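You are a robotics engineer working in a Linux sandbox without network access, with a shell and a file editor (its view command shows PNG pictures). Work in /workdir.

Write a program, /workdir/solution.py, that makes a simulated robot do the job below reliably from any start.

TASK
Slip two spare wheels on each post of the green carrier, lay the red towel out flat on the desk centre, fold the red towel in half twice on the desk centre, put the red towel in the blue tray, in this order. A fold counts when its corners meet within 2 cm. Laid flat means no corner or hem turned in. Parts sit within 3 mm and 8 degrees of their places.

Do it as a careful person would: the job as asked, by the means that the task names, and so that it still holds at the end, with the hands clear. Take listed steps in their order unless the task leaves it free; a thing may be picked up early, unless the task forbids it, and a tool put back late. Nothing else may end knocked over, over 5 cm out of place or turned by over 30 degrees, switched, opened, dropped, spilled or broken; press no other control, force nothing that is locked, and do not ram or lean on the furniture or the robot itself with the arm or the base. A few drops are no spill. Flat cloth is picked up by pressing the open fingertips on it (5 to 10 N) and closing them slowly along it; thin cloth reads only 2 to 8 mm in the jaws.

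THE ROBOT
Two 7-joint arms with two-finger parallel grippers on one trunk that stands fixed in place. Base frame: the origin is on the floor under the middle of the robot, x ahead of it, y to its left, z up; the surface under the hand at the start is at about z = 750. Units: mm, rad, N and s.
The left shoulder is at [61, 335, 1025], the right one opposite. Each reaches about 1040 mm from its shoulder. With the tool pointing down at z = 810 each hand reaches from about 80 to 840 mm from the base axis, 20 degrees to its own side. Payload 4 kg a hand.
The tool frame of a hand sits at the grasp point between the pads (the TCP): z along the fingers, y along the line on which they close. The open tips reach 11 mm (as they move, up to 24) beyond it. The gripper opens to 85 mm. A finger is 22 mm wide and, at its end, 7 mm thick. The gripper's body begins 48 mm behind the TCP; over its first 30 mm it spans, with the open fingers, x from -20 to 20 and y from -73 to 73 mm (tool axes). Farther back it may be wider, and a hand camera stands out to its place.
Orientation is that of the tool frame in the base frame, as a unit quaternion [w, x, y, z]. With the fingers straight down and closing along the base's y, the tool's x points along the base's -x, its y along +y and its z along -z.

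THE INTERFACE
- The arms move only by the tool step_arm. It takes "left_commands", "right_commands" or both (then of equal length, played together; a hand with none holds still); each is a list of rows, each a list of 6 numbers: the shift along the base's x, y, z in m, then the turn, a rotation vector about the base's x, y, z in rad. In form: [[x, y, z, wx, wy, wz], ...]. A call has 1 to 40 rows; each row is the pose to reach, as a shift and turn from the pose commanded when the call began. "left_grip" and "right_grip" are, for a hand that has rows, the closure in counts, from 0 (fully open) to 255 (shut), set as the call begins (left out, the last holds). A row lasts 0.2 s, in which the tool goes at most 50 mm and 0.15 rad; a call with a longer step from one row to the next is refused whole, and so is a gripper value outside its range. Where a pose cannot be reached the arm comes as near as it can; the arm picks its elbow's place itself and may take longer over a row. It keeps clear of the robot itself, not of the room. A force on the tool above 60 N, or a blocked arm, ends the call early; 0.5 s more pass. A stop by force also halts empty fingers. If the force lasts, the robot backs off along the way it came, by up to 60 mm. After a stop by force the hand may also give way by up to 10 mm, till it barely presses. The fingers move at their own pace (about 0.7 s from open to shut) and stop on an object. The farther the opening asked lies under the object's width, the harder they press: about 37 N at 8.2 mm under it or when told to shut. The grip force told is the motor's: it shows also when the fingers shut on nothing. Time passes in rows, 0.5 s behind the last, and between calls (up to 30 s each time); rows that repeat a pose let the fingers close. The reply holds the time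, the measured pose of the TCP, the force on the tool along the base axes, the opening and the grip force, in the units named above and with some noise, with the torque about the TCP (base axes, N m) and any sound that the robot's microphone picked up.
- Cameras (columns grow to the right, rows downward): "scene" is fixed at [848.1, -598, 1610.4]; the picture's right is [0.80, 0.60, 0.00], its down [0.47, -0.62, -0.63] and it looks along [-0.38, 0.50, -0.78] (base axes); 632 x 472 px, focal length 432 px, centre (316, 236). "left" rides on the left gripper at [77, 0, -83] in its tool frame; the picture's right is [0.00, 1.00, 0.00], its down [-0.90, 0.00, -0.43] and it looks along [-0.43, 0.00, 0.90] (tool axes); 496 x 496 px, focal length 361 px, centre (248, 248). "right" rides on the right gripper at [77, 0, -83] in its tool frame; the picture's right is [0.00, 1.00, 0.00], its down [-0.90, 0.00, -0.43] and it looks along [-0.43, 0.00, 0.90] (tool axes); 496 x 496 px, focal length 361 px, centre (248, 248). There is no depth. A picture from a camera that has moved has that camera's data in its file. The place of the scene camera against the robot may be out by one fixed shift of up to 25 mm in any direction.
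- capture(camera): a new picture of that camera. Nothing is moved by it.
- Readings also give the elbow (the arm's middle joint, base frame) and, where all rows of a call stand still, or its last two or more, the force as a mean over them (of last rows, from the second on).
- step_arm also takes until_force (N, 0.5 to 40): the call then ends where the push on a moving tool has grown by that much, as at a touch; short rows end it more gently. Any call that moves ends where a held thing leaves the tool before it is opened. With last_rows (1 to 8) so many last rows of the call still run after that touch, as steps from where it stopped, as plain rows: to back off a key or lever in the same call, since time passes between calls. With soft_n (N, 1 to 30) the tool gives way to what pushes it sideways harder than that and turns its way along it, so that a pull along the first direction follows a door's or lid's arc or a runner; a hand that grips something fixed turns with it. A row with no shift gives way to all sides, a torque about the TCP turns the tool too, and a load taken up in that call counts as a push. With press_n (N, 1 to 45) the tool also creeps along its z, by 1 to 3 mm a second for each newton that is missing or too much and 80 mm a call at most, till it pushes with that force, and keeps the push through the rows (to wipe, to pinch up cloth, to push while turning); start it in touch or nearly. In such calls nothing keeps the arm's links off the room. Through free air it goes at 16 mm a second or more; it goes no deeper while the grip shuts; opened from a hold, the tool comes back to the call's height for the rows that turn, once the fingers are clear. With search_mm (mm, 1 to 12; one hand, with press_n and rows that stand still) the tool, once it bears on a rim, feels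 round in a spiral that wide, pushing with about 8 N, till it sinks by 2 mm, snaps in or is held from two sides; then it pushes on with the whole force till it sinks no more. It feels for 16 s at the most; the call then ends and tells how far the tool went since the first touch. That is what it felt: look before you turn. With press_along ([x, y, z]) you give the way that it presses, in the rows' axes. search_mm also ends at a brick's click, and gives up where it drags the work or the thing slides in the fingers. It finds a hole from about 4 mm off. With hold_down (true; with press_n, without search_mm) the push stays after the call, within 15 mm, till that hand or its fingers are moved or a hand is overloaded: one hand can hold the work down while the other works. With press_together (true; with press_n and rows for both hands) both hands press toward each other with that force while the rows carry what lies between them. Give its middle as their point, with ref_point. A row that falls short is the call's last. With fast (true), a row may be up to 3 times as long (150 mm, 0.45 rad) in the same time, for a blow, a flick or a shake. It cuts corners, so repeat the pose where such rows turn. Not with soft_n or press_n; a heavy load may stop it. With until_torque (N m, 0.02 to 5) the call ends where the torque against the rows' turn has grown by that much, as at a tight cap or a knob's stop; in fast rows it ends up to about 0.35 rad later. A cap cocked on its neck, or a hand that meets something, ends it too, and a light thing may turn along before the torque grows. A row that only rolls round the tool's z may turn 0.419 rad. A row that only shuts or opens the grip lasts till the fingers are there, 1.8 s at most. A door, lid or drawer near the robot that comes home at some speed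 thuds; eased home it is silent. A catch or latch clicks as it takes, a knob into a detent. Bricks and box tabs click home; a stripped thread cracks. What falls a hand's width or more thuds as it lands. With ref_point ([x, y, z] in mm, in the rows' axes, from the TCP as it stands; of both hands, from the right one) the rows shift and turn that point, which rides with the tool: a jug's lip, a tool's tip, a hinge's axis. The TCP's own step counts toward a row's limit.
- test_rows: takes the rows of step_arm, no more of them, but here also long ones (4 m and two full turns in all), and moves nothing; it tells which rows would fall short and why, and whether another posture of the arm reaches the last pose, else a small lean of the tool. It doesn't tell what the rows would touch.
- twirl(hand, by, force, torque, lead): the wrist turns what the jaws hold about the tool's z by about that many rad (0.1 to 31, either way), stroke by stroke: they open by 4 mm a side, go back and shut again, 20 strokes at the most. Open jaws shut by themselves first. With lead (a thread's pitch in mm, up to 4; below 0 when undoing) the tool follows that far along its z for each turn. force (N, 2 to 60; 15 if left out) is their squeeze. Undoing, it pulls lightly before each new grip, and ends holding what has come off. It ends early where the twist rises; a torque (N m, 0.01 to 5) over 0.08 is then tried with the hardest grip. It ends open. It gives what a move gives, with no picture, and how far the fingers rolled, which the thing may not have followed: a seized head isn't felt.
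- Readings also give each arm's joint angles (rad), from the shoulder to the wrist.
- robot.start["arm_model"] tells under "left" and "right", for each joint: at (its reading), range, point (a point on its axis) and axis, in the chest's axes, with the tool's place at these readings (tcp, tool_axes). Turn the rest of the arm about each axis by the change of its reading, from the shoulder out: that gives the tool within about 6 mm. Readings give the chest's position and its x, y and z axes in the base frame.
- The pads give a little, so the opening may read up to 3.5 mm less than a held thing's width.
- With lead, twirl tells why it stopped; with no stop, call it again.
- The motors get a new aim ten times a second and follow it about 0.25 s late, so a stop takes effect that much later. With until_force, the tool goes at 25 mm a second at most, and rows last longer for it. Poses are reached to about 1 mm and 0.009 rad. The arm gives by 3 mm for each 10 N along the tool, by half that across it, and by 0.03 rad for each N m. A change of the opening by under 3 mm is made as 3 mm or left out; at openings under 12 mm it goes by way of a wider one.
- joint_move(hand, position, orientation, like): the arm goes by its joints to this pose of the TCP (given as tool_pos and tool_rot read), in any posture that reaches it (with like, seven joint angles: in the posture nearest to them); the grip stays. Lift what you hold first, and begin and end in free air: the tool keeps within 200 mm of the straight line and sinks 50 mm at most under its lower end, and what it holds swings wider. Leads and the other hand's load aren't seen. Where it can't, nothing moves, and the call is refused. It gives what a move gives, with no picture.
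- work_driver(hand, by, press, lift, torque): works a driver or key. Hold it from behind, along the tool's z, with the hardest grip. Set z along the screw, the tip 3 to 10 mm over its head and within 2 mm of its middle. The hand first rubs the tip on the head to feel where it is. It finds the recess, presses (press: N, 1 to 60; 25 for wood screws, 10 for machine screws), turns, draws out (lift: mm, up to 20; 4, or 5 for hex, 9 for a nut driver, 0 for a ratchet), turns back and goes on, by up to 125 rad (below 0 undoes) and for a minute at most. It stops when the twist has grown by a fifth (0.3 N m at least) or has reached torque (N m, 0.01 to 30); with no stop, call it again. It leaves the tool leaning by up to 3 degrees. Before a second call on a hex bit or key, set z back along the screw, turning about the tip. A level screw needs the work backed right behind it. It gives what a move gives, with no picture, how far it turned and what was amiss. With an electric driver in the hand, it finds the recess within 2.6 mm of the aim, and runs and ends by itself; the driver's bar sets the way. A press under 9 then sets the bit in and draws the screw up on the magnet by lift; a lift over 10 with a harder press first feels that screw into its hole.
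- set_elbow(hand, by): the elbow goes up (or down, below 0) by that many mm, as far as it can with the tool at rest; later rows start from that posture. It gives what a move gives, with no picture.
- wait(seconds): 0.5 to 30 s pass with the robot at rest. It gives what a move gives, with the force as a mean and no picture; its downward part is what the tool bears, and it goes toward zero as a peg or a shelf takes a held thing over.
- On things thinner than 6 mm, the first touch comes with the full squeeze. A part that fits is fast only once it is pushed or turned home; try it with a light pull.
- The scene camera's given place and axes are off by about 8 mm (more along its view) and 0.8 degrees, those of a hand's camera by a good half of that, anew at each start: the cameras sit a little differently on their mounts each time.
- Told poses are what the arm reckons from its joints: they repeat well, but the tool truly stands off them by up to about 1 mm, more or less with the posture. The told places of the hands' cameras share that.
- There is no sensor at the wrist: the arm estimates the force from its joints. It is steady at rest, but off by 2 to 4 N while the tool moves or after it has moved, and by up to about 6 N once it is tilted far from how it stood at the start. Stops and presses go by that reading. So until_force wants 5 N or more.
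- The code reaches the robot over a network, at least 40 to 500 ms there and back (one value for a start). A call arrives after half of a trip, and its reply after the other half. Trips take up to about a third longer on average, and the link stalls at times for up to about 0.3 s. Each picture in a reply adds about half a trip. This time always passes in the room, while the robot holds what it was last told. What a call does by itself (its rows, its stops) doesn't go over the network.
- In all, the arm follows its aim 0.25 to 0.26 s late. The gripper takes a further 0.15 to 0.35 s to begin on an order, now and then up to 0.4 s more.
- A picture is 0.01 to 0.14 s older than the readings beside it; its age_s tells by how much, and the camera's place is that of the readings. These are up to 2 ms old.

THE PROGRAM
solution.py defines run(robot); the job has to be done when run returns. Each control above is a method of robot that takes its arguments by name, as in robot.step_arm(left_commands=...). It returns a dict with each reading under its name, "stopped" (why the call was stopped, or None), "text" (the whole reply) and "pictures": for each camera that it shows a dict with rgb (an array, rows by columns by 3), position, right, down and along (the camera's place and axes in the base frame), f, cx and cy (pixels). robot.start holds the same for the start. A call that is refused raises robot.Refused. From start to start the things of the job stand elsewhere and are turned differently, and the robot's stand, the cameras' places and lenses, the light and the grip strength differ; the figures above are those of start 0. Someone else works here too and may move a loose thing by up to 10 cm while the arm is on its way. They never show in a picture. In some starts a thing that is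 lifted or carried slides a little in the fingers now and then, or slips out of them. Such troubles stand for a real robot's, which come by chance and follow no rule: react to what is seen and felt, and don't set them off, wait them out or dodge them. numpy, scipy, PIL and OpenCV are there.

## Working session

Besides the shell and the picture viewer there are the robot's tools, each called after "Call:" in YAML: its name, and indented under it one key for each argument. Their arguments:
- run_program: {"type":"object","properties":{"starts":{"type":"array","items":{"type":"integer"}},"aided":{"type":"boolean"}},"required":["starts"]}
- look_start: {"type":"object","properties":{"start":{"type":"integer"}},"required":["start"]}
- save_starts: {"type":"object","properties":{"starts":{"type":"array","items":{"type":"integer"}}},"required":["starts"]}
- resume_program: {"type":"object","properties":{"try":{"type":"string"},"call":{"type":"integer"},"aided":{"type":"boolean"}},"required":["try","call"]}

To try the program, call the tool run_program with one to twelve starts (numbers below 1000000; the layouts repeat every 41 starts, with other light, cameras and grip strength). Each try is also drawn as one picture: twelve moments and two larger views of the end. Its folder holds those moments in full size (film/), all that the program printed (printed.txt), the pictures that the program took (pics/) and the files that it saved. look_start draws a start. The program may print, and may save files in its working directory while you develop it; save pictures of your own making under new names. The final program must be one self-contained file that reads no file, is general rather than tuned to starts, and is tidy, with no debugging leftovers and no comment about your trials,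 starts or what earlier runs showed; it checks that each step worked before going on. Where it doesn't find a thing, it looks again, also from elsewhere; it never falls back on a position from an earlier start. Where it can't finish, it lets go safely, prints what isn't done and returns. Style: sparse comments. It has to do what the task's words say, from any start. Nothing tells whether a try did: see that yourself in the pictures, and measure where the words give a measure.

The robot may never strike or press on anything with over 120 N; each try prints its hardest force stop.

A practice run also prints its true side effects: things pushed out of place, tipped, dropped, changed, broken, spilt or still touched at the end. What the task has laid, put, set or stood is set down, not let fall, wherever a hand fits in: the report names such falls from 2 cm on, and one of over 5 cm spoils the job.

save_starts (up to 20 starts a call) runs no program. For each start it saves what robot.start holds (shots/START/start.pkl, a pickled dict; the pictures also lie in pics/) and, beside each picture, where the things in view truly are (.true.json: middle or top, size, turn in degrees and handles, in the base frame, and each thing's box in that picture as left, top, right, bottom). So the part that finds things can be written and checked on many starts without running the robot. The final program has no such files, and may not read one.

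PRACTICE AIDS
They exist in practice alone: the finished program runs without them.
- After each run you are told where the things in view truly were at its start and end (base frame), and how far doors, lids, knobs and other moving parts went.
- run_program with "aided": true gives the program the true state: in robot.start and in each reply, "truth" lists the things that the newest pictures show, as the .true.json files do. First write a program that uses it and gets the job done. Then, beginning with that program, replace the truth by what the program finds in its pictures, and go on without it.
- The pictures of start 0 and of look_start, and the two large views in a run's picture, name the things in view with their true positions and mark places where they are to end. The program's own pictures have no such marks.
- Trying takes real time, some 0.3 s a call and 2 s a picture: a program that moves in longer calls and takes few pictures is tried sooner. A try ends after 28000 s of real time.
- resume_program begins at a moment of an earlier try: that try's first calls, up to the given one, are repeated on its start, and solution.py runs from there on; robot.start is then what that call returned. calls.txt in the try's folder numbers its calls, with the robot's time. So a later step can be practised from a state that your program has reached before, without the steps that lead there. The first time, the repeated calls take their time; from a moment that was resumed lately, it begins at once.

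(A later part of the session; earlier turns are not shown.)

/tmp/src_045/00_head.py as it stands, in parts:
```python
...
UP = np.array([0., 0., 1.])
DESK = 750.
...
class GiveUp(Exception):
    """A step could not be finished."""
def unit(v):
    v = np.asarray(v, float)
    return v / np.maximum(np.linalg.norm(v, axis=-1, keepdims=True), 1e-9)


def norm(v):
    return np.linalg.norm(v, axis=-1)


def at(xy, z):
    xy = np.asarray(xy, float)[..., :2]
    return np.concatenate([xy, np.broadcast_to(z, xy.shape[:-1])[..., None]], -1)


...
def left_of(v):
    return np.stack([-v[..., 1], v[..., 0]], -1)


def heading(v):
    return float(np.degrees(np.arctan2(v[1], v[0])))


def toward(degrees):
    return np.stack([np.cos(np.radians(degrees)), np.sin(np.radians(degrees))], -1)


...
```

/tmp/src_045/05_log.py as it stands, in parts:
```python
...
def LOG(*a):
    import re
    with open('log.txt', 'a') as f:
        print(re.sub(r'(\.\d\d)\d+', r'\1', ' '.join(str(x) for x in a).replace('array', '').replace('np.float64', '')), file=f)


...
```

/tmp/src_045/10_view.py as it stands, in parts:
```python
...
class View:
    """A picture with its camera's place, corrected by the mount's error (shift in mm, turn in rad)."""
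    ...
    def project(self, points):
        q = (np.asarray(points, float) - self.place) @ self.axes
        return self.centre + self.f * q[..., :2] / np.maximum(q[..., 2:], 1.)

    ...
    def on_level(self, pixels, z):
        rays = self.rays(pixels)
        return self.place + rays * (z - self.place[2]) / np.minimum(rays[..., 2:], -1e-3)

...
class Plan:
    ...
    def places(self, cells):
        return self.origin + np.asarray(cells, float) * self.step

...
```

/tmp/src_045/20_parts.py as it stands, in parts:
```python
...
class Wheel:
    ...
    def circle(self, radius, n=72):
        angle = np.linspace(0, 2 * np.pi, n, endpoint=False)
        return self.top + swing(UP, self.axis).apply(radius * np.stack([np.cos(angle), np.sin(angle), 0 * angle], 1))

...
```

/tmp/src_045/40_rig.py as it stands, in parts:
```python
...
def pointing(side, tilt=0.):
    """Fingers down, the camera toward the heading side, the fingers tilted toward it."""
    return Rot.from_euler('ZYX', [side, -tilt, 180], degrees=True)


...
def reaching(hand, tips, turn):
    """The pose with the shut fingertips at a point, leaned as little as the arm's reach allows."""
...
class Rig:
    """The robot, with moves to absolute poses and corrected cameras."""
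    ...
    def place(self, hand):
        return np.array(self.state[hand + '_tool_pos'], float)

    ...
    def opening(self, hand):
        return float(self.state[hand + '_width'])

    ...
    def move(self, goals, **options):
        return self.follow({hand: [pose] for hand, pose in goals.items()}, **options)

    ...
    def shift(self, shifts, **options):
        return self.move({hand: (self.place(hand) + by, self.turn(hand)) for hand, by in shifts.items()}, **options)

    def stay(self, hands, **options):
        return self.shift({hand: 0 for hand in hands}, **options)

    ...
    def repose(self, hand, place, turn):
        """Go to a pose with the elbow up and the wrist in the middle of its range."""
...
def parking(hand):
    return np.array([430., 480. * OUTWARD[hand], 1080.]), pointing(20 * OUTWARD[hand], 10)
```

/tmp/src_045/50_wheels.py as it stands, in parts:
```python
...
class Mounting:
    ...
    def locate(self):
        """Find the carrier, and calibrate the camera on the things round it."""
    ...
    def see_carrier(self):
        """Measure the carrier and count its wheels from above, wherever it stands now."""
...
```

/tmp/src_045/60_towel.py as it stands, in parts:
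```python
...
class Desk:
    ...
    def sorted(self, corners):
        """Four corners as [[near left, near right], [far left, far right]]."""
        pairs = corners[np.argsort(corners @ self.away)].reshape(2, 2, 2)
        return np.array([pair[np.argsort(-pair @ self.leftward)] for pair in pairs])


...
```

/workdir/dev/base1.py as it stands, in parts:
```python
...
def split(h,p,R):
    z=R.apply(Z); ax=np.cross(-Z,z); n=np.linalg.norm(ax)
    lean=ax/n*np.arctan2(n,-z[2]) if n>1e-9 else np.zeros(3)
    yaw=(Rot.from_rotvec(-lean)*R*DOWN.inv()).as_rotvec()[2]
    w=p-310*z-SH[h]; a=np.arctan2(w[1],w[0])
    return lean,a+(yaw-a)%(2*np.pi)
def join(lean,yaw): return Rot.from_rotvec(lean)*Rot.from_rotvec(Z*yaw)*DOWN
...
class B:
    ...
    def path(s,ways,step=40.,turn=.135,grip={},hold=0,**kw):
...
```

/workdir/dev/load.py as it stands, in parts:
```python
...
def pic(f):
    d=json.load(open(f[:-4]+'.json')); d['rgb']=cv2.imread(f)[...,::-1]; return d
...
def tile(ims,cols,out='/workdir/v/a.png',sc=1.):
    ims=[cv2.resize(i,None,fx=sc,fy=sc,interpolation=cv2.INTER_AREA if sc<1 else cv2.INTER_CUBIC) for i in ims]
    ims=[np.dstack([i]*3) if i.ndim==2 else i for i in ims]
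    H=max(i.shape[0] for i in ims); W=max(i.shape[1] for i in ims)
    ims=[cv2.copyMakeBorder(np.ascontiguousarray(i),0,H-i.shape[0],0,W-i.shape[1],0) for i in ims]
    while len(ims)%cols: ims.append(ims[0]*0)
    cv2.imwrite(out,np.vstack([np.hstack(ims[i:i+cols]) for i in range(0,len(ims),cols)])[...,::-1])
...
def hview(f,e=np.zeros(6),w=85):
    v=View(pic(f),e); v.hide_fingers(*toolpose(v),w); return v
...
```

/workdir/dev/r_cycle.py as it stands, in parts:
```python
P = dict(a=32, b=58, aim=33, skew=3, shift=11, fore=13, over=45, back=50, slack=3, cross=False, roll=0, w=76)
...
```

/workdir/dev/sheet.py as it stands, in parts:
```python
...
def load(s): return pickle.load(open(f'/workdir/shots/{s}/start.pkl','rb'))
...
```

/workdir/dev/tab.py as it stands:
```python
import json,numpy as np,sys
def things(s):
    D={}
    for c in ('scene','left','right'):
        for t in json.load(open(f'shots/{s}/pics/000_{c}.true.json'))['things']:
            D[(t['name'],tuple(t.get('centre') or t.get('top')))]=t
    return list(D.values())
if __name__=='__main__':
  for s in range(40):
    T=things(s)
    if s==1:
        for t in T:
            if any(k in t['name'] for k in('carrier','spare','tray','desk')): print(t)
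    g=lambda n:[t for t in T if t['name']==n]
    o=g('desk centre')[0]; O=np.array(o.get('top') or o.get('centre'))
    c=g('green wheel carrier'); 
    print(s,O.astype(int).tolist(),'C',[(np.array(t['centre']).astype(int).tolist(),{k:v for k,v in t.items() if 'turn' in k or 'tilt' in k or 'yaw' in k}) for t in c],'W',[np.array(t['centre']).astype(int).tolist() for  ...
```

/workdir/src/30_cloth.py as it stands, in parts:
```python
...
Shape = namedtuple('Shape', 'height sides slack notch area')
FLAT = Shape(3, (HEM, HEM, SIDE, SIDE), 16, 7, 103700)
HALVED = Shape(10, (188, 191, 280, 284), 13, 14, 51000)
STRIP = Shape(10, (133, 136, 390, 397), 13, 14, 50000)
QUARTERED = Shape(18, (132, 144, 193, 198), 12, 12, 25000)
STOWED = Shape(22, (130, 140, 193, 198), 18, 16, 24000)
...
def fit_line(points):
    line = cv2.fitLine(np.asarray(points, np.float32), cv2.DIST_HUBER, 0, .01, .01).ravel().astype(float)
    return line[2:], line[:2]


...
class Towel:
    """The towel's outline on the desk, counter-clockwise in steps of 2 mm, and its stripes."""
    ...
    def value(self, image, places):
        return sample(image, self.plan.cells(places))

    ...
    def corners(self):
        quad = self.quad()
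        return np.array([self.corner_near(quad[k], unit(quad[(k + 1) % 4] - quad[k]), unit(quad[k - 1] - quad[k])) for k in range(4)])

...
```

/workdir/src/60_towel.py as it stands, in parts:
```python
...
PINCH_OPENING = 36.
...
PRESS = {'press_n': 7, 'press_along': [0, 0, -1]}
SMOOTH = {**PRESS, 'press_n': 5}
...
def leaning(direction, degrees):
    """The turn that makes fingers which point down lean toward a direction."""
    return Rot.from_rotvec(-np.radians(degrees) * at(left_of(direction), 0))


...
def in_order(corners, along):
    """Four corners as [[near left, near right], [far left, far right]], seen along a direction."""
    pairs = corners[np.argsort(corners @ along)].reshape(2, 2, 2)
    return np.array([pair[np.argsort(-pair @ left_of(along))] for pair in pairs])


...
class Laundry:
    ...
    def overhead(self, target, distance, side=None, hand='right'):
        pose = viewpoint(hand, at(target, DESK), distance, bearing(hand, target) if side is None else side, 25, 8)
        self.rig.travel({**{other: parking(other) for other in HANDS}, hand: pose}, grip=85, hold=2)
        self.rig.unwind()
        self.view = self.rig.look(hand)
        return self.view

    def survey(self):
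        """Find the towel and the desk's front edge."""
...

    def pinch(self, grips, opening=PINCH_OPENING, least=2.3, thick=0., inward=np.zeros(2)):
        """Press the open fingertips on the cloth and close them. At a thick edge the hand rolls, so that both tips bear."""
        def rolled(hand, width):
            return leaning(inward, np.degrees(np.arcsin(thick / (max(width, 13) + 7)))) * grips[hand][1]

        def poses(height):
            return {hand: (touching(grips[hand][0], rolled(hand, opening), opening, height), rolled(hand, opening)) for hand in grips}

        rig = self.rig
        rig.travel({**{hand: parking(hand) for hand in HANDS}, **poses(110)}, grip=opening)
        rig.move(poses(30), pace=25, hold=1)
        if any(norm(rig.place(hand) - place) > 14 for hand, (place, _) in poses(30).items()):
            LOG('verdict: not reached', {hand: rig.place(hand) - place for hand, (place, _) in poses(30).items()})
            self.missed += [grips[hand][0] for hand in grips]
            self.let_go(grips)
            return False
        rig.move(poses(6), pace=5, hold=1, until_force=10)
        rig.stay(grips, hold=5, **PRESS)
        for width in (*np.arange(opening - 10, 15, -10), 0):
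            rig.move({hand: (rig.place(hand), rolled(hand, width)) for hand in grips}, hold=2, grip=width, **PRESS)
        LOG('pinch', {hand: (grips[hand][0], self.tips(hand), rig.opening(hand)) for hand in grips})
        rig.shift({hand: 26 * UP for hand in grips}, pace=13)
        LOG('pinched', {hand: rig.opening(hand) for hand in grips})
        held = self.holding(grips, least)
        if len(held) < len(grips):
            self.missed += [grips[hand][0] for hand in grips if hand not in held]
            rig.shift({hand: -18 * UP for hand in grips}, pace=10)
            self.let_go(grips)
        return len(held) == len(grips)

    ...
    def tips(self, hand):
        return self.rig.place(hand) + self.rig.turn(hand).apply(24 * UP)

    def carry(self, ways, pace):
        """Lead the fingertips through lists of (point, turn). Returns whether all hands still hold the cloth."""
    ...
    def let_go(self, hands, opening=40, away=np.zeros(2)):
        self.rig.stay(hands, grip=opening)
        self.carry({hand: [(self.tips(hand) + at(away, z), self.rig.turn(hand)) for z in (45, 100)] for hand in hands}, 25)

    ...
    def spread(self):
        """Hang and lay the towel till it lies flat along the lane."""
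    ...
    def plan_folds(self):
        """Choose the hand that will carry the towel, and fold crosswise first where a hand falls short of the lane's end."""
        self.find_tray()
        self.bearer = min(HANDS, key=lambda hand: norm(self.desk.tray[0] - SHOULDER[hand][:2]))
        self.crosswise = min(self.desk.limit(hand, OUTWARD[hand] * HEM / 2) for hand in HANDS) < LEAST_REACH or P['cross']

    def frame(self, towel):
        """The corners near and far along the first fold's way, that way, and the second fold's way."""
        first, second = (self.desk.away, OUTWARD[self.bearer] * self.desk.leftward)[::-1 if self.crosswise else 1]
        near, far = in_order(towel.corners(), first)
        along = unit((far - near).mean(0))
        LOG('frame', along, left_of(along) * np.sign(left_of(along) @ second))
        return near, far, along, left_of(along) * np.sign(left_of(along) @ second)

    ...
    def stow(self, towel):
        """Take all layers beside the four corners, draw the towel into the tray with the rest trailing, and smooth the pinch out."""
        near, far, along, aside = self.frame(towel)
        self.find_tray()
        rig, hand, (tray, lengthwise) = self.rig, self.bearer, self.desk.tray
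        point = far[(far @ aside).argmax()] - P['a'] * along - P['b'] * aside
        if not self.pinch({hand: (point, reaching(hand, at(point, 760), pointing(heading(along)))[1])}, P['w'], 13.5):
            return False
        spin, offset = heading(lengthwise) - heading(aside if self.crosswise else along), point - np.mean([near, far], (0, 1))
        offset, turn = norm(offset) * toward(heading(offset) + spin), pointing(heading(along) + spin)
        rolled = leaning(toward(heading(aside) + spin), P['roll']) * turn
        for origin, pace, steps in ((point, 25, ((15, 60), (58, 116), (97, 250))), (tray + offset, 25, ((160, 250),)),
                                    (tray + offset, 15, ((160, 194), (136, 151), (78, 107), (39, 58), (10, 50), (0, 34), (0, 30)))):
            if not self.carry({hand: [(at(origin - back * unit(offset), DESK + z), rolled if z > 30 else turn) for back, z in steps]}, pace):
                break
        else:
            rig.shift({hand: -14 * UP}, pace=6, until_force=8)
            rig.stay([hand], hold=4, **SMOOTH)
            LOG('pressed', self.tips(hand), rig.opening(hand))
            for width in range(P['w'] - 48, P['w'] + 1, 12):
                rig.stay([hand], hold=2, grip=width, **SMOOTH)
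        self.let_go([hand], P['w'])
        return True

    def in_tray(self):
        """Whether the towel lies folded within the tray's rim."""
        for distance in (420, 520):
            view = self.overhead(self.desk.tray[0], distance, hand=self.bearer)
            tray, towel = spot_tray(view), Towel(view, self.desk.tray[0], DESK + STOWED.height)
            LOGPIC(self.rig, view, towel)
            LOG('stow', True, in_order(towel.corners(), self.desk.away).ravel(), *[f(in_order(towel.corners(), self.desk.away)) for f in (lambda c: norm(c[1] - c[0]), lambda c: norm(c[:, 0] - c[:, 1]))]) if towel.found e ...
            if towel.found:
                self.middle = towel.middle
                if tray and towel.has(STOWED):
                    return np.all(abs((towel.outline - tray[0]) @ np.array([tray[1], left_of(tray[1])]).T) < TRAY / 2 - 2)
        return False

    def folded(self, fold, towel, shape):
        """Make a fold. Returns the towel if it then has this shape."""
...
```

```bash
cd /workdir; cat > dev/raw.py <<'EOF'
"raw pictures (with camera data and truth) taken right before log lines of a kind"
import sys,glob,cv2,numpy as np,re,json,ast
sys.path.insert(0,'/workdir')
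num=lambda l:[float(x) for x in re.findall(r'-?\d+\.?\d*',l)]
def shots(run,s,kind):
    d=f'/workdir/runs/{run}_start{s}'; F=sorted(f for f in glob.glob(d+'/pics/*.png') if not f.split('/')[-1].startswith('000'))
    F.sort(key=lambda f:int(f.split('/')[-1].split('_')[0])); n=-1; err=np.zeros(6); A=None; C=None
    F=[f for f in F]; out=[]
    for l in open(d+'/log.txt'):
        if l.startswith('  look'):
            n+=1; t=ast.literal_eval(l[l.index('['):]); C=np.array(t[0][0],float) if t else None; clock=float(l.split()[2]); cam=l.split()[1]
        if l.startswith('calibrated'): v=num(l); err=np.r_[v[1:4],np.radians(v[4:7])]
        if l.startswith('frame'): A=np.reshape(num(l),(2,2))
        if re.match(kind,l): out.append(dict(clock=clock,C=C,err=err,A=A,line=l,cam=cam,dir=d))
    calls=[l.split() for l in open(d+'/calls.txt')]
    for o in out:
        best=None
        for f in F:
            j=json.load(open(f[:-4]+'.json'))
            o.setdefault('keys',list(j))
            break
    return out,F
if __name__=='__main__':
    o,F=shots('050','6','second_fold True'); print(o[0]['keys'],len(F)); print(json.load(open(F[5][:-4]+'.json')))
EOF
python dev/raw.py; cat dev/load.py; grep -c "  look" runs/050_start6/log.txt; grep -c capture runs/050_start6/calls.txt
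```

```text
['position', 'right', 'down', 'along', 'f', 'cx', 'cy', 'age_s'] 48
{'position': [497.4, -162.7, 1023.1], 'right': [0.1784, -0.9839, -0.0017], 'down': [-0.9839, -0.1784, 0.0027], 'along': [-0.0029, 0.0012, -1.0], 'f': 360.6, 'cx': 248.0, 'cy': 248.0, 'age_s': 0.037}
import json,glob,cv2,numpy as np,sys,os,time
np.set_printoptions(precision=2,suppress=True,linewidth=200)
def lib(*parts):
    ns={}
    for f in sorted(glob.glob('/workdir/src/*.py')):
        exec(compile(open(f).read(),f,'exec'),ns)
    return ns
globals().update({k:v for k,v in lib().items() if not k.startswith('__')})
def pic(f):
    d=json.load(open(f[:-4]+'.json')); d['rgb']=cv2.imread(f)[...,::-1]; return d
def pics(run,cam): return sorted(glob.glob(f'/workdir/runs/{run}/pics/*_{cam}.png'))
sys.path.insert(0,'/workdir/dev')
from tab import things
def tile(ims,cols,out='/workdir/v/a.png',sc=1.):
    ims=[cv2.resize(i,None,fx=sc,fy=sc,interpolation=cv2.INTER_AREA if sc<1 else cv2.INTER_CUBIC) for i in ims]
    ims=[np.dstack([i]*3) if i.ndim==2 else i for i in ims]
    H=max(i.shape[0] for i in ims); W=max(i.shape[1] for i in ims)
    ims=[cv2.copyMakeBorder(np.ascontiguousarray(i),0,H-i.shape[0],0,W-i.shape[1],0) for i in ims]
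    while len(ims)%cols: ims.append(ims[0]*0)
    cv2.imwrite(out,np.vstack([np.hstack(ims[i:i+cols]) for i in range(0,len(ims),cols)])[...,::-1])
def toolpose(v):
    place,axes=v.told
    M=np.array([[0,1,0],[-.903,0,-.43],[-.43,0,.903]]).T
    R=Rot.from_matrix(axes@np.linalg.inv(M)); return place-R.apply(LENS_AT),R
def hview(f,e=np.zeros(6),w=85):
    v=View(pic(f),e); v.hide_fingers(*toolpose(v),w); return v
def drawtowel(v,t,truth=None,half=260,extra=()):
    im=t.plan.warp(v,v.rgb,753).copy(); P=lambda p:tuple(np.round(t.plan.cells(p)).astype(int))
    im[(t.plan.warp(v,v.clear,753)==0)]//=2
    if not t.found: return im
    cv2.polylines(im,[np.round(t.plan.cells(t.outline)).astype(np.int32)],True,(0,160,255),1)
    im[t.stripes>0]=(im[t.stripes>0]*[.6,1,1]).astype(np.uint8)
    for k in t.tips(): cv2.circle(im,P(k.point),int(2+10*k.score),(0,200,0),1)
    if truth is not None:
        for c in truth: cv2.circle(im,P(np.array(c)),4,(0,0,255),-1)
    for a,b,c in extra: cv2.line(im,P(a),P(b),c,2)
    c=np.round(t.plan.cells(t.middle)); im=cv2.getRectSubPix(im,(2*half,2*half),(float(c[0]),float(c[1])))
    return np.ascontiguousarray(im.transpose(1,0,2)[::-1,::-1])
48
48
```

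```bash
cd /workdir; cat > dev/raw.py <<'EOF'
"raw pictures (with camera data and truth) taken right before log lines of a kind"
from load import *
import re,ast
num=lambda l:[float(x) for x in re.findall(r'-?\d+\.?\d*',l)]
def shots(d,kind):
    d='/workdir/runs/'+d; F=sorted((f for f in glob.glob(d+'/pics/*.png') if not f.split('/')[-1].startswith('000')),key=lambda f:int(f.split('/')[-1].split('_')[0]))
    caps=[float(l.split()[1]) for l in open(d+'/calls.txt') if 'capture' in l]; out=[]; err={'left':np.zeros(6),'right':np.zeros(6)}; o=A=None
    if len(caps)!=len(F): return []
    for l in open(d+'/log.txt'):
        if l.startswith('  look'):
            t=ast.literal_eval(l[l.index('['):]); C=np.array(t[0][0],float) if t else None; clock=float(l.split()[2]); cam=l.split()[1]
        if l.startswith('calibrated'): v=num(l); err['right']=np.r_[v[1:4],np.radians(v[4:7])]
        if l.startswith('tray') and 'desk' in l: hd=num(l[l.index('desk'):])[0]; A=A if A is not None else np.array([toward(hd),toward(hd+90)])
        if l.startswith('frame'): A=unit(np.reshape(num(l),(2,2)))
        if l.startswith('matched'):
            err['left']=np.array(num(l)[3:9])
            if C is not None: P=C[:,:2]@A.T; k=np.argsort(P[:,0]); n,f=k[:2],k[2:]; f=f[np.argsort(-P[f,1])]; n=n[np.argsort(-P[n,1])]; o=[f[0],n[0],n[1],f[1]]
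        if re.match(kind,l) and C is not None:
            f=F[np.argmin(abs(np.array(caps)-clock))]
            out.append(dict(clock=clock,C=C[o] if o else C,A=A,line=l,file=f,err=err[cam].copy(),name=d.split('/')[-1].replace('_start','/')))
    return out
def crop(s,half=60,level=772,sc=2.,centre=None):
    v=View(pic(s['file']),s['err']); c=s['C'][:,:2].mean(0)-(half-35)*s['A'].sum(0) if centre is None else centre
    g=(np.arange(2*half*sc)/sc-half); pts=c-g[:,None,None]*s['A'][0]-g[None,:,None]*s['A'][1]
    im=cv2.remap(v.rgb,v.project(at(pts,level)).astype(np.float32),None,cv2.INTER_CUBIC)
    for q,col in zip(s['C'],((0,0,255),(0,255,0),(255,255,0),(0,0,0))):
        q=v.on_level(v.project(q),level)[:2]; cv2.circle(im,tuple(np.round((half-((q-c)@s['A'].T)[::-1])*sc).astype(int).tolist()),2,col,-1)
    cv2.putText(im,'%s %d'%(s['name'],s['clock']),(3,12),0,.4,(0,0,255),1)
    return im
EOF
cd dev; python - <<'EOF'
from raw import *
S=[s for d in ('049_start33','045_start23','050_start6','049_start36','049_start38','050_start35','050_start8','050_start1') for s in shots(d,'second_fold True')]
S=[s for s in S if not (s['name']=='050/8' and s['clock']<700)][:15]
tile([crop(s,70,sc=1.9) for s in S],5)
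EOF
```

```text
(no output)
```

View /workdir/v/a.png

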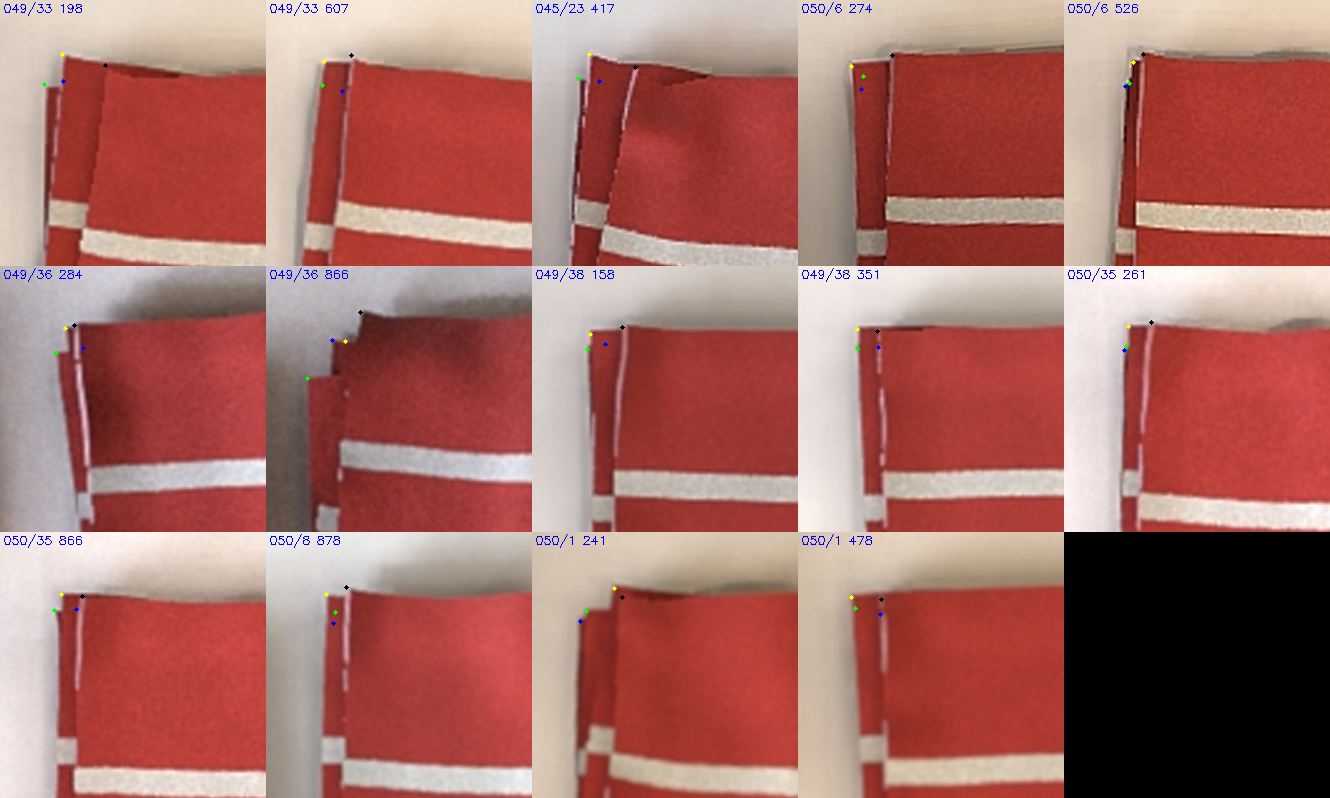

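```bash
cd /workdir; cat >> src/30_cloth.py <<'EOF'
EOF
python - <<'EOF'
p='/workdir/src/30_cloth.py'; s=open(p).read()
s=s.rstrip('\n')+'''

    def upper_corner(self, corner, to_hem, to_side, margin):
        """The upper layer's corner, from the end of its stripe, which runs a known margin inside the hem; or None."""
        points = self.plan.places(np.argwhere(self.stripes)[:, ::-1])
        points = points[(abs((corner - points) @ to_hem - margin) < 32) & (abs((corner - points) @ to_side - 68) < 34)]
        if len(points) < 400:
            return None
        point, along = fit_line(points)
        along = along * np.sign(along @ to_side)
        across = left_of(along) * np.sign(left_of(along) @ to_hem)
        way = point + np.arange(100)[:, None] * along
        width = self.value(self.stripes, way[:, None] + np.arange(-9, 10)[:, None] * across).sum(1)
        return way[(width < .62 * np.median(width[:25])).argmax()] + margin * across

    def outer_corners(self, corner, to_hem, to_side):
        """The corners of any layers that stand out near a corner."""
        close = self.outline[norm(self.outline - corner) < 55]
        return [close[(close @ (a * to_hem + b * to_side)).argmax()] for a, b in ((2, 1), (1, 1), (1, 2))] if len(close) else []


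'''
open(p,'w').write(s)
EOF
cd dev; cat > t_top.py <<'EOF'
from raw import *
import load
load.LOG=lambda *a:None
E=[]
for d in sorted(glob.glob('/workdir/runs/0[45][059]_start*')):
    d=d.split('/')[-1]
    if d[:3] not in('045','049','050') or d.split('start')[1] in('5','26','46'): continue
    flats=shots(d,'placed')
    for s in shots(d,'second_fold True|stow True'):
        f=[x for x in flats if x['clock']<s['clock']][-1]
        t=Towel(hview(f['file'],f['err']),f['C'][:,:2].mean(0)); near,far=in_order(t.corners(),s['A'][0])
        if abs(norm(far-near).mean()-390)>20: continue
        margin=t.value(t.to_stripe,np.linspace(*far,7)[2:5]).mean()+7
        v=hview(s['file'],s['err']); mid=s['C'][:,:2].mean(0)-[90,60]@s['A']
        t=Towel(v,mid,DESK+18); near,far=in_order(t.corners(),s['A'][0]); along=unit((far-near).mean(0)); aside=left_of(along)*np.sign(left_of(along)@s['A'][1])
        c=far[(far@aside).argmax()]; top=Towel(v,mid,DESK+25+3*s['line'].startswith('stow')).upper_corner(c,along,aside,margin)
        pts=np.array(t.outer_corners(c,along,aside)+[top if top is not None else c*0]); est=norm(pts[:,None]-pts).max(); C=s['C'][:,:2]
        vis=norm(C[1:,None]-C[1:]).max()
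        E.append((s['line'][:4],s['name'],round(margin),((pts[-1]-C[3])@np.array([along,aside]).T).round().tolist(),round(est),round(norm(C[:,None]-C).max()),round(vis)))
for k in ('seco','stow'):
    R=sorted((e for e in E if e[0]==k),key=lambda e:e[4]); D=np.array([e[3] for e in R]); print(k,'top error median',np.median(D,0),'mad',np.median(abs(D-np.median(D,0)),0)*1.5, 'margins',sorted(set(e[2] for e in R)))
    print(' est/true(without bottom):',' '.join(f'{e[4]}/{e[5]}({e[6]})' for e in R)); print(' outliers',[(e[1],e[3]) for e in R if norm(e[3]-np.median(D,0))>8])
EOF
python t_top.py; rm -f log.txt
```

```text
seco top error median [-1.  2.] mad [3.  1.5] margins [78, 79, 80, 81, 82, 83, 84, 85, 90, 91, 92, 93, 94, 95, 96, 98]
 est/true(without bottom): 5/12(12) 5/15(9) 6/14(14) 7/15(11) 8/16(11) 8/16(16) 8/15(12) 9/17(17) 9/16(16) 9/18(18) 10/16(12) 10/15(11) 10/16(16) 10/18(16) 10/15(13) 11/17(17) 11/13(13) 12/15(15) 12/18(18) 12/17(17) 12/15(15) 13/16(16) 13/15(15) 13/16(16) 13/16(16) 13/16(16) 14/18(12) 14/15(15) 14/19(19) 14/16(16) 14/21(21) 14/13(11) 15/32(32) 15/13(13) 15/19(19) 16/20(14) 17/19(19) 18/34(34) 19/23(23) 24/26(21) 26/23(14) 27/23(18) 46/45(45)
 outliers [('045/23', [3.0, 10.0]), ('050/2', [7.0, -7.0])]
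stow top error median [7. 3.] mad [3.  7.5] margins [79, 80, 82, 83, 85, 90, 91, 92, 93, 94, 95, 96, 98]
 est/true(without bottom): 2/8(8) 6/16(16) 6/17(17) 6/21(21) 8/11(6) 8/22(13) 9/12(8) 9/14(12) 10/23(23) 11/29(18) 11/24(14) 11/15(15) 11/89(16) 12/89(16) 14/16(16) 15/19(19) 16/19(15) 16/20(20) 17/16(16) 17/21(21) 17/21(21) 17/71(21) 18/24(24) 20/17(17) 21/51(20) 22/23(22) 22/23(22) 23/49(15) 26/49(15) 29/24(22) 31/31(20) 37/36(24)
 outliers [('045/20', [9.0, 13.0]), ('045/29', [8.0, 13.0]), ('050/8', [0.0, 14.0]), ('050/7', [-0.0, 9.0]), ('050/35', [13.0, 14.0]), ('045/19', [12.0, -8.0]), ('045/25', [6.0, -5.0]), ('045/25', [6.0, -5.0]), ('050/0', [9.0, -9.0]), ('050/0', [8.0, -9.0]), ('050/6', [12.0, -5.0]), ('050/2', [15.0, 8.0])]
```

```bash
cd /workdir; python - <<'EOF'
p='src/60_towel.py'; s=open(p).read()
def rep(a,b,n=1):
    global s
    assert s.count(a)==n,(a,s.count(a)); s=s.replace(a,b)
rep("def pinch(self, grips, opening=PINCH_OPENING, least=2.3, thick=0., inward=np.zeros(2)):","def pinch(self, grips, opening=PINCH_OPENING, least=2.3, thick=0., inward=np.zeros(2), step=np.zeros(2)):")
rep("""            rig.move({hand: (rig.place(hand), rolled(hand, width)) for hand in grips}, hold=2, grip=width, **PRESS)
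""","""            rig.move({hand: (rig.place(hand) + at(step, 0), rolled(hand, width)) for hand in grips}, hold=2, grip=width, **PRESS)
""")
a=s.index("        if not self.pinch({hand: (point, reaching(hand, at(point, 760)"); b=s.index("    def in_tray(self):")
s=s[:a]+'''        if not self.pinch({hand: (point, reaching(hand, at(point, 760), pointing(heading(along)))[1])}, 76, P['least'], step=P['anchor'] * 4.7 * aside):
            return False
        spin, offset = heading(lengthwise) - heading(aside if self.crosswise else along), point - np.mean([near, far], (0, 1))
        offset, along, aside = (norm(way) * toward(heading(way) + spin) for way in (offset, along, aside))
        goal, turn = tray + offset + P['unanchor'] * 24 * aside, pointing(heading(along))
        tipped = leaning(aside, P['roll']) * leaning(along, P['pitch']) * turn
        for origin, pace, steps in ((point, 25, ((15, 60), (58, 116), (97, 250))), (goal, 25, ((160, 250),)),
                                    (goal, 15, ((160, 194), (136, 151), (78, 107), (35, 76), (-10, 66))), (goal, 8, ((-5, 48), (0, 34), (0, 30)))):
            if not self.carry({hand: [(at(origin - back * unit(offset), DESK + z), tipped if z > 30 else turn) for back, z in steps]}, pace):
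                break
        else:
            rig.shift({hand: -14 * UP}, pace=6, until_force=8)
            rig.stay([hand], hold=4, **SMOOTH)
            LOG('pressed', self.tips(hand), rig.opening(hand))
            for width in range(28, 77, 12):
                rig.shift({hand: at(-P['unanchor'] * 5.6 * aside, 0)}, hold=2, grip=width, **SMOOTH)
        self.let_go([hand], 76)
        return True

'''+s[b:]
open(p,'w').write(s)
p='src/30_cloth.py'; s=open(p).read()
rep("HALVED = Shape(10, (188, 191, 280, 284), 13, 14, 51000)","HALVED = Shape(10, (190, 192, 273, 279), 14, 14, 49500)")
rep("QUARTERED = Shape(18, (132, 144, 193, 198), 12, 12, 25000)","QUARTERED = Shape(18, (133, 140, 194, 200), 13, 14, 25000)")
open(p,'w').write(s)
EOF
cat > dev/r_cycle.py <<'EOF'
P = dict(a=30, b=54, aim=33, skew=1, shift=5, fore=7, over=35, back=50, slack=19, cross=False, roll=25, pitch=0, anchor=0, unanchor=0, least=13.5)


def corners_now(rig):
    return next((np.array(t['own_corners']) for t in rig.state['truth'] if t['name'] == 'red towel'), np.zeros((4, 3)))


def close_up(self, towel, tag):
    near, far, along, aside = self.frame(towel)
    corner = far[(far @ aside).argmax()]
    self.overhead(corner - 10 * along - 5 * aside, 270, heading(along), self.bearer if tag == 'tray' else 'right')
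    LOG('closeup', tag, corner)
    C = corners_now(self.rig)[:, :2]
    return norm(C[:, None] - C).max()


def run(robot):
    import os
    rng = np.random.default_rng(int.from_bytes(os.urandom(4), 'little'))
    rig = Rig(robot)
    rig.repose('left', *parking('left'))
    m = Mounting(rig)
    choose = Laundry.choose

    def capped(self, towel):
        if rig.state['clock'] > 720:
            raise GiveUp('time')
        return choose(self, towel)
    Laundry.choose = capped
    try:
        m.locate()
        m.see_carrier()
        self = Laundry(rig, m.carrier)
        self.survey()
        while rig.state['clock'] < 600:
            self.plan_folds()
            towel = self.folded(self.first_fold, self.spread(), STRIP if self.crosswise else HALVED)
            towel = towel and self.folded(self.second_fold, towel, QUARTERED)
            worst = close_up(self, towel, 'desk') if towel else 99
            for n in range(6):
                if worst > 26 or rig.state['clock'] > 850:
                    break
                anchor = int(rng.integers(3))
                P.update(anchor=int(anchor > 1), unanchor=int(anchor > 0), pitch=int(rng.choice([0, 18])), b=int(rng.choice([52, 60])))
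                LOG('verdict', {k: P[k] for k in ('anchor', 'unanchor', 'pitch', 'b')})
                if not self.stow(towel):
                    LOG('stow', False)
                    break
                self.in_tray()
                towel = Towel(self.view, self.desk.tray[0], DESK + STOWED.height)
                worst = close_up(self, towel, 'tray')
    except GiveUp as e:
        print('Not done:', e)
    print('END', rig.state['clock'])
EOF
sed -i "s/pose = viewpoint(hand, at(target, DESK), distance, bearing(hand, target) if side is None else side, 25, 8)/pose = viewpoint(hand, at(target, DESK), distance, bearing(hand, target) if side is None else side, 25, 8 * (distance > 300))/" src/60_towel.py
./b.sh r_cycle
```

```text
(no output)
```

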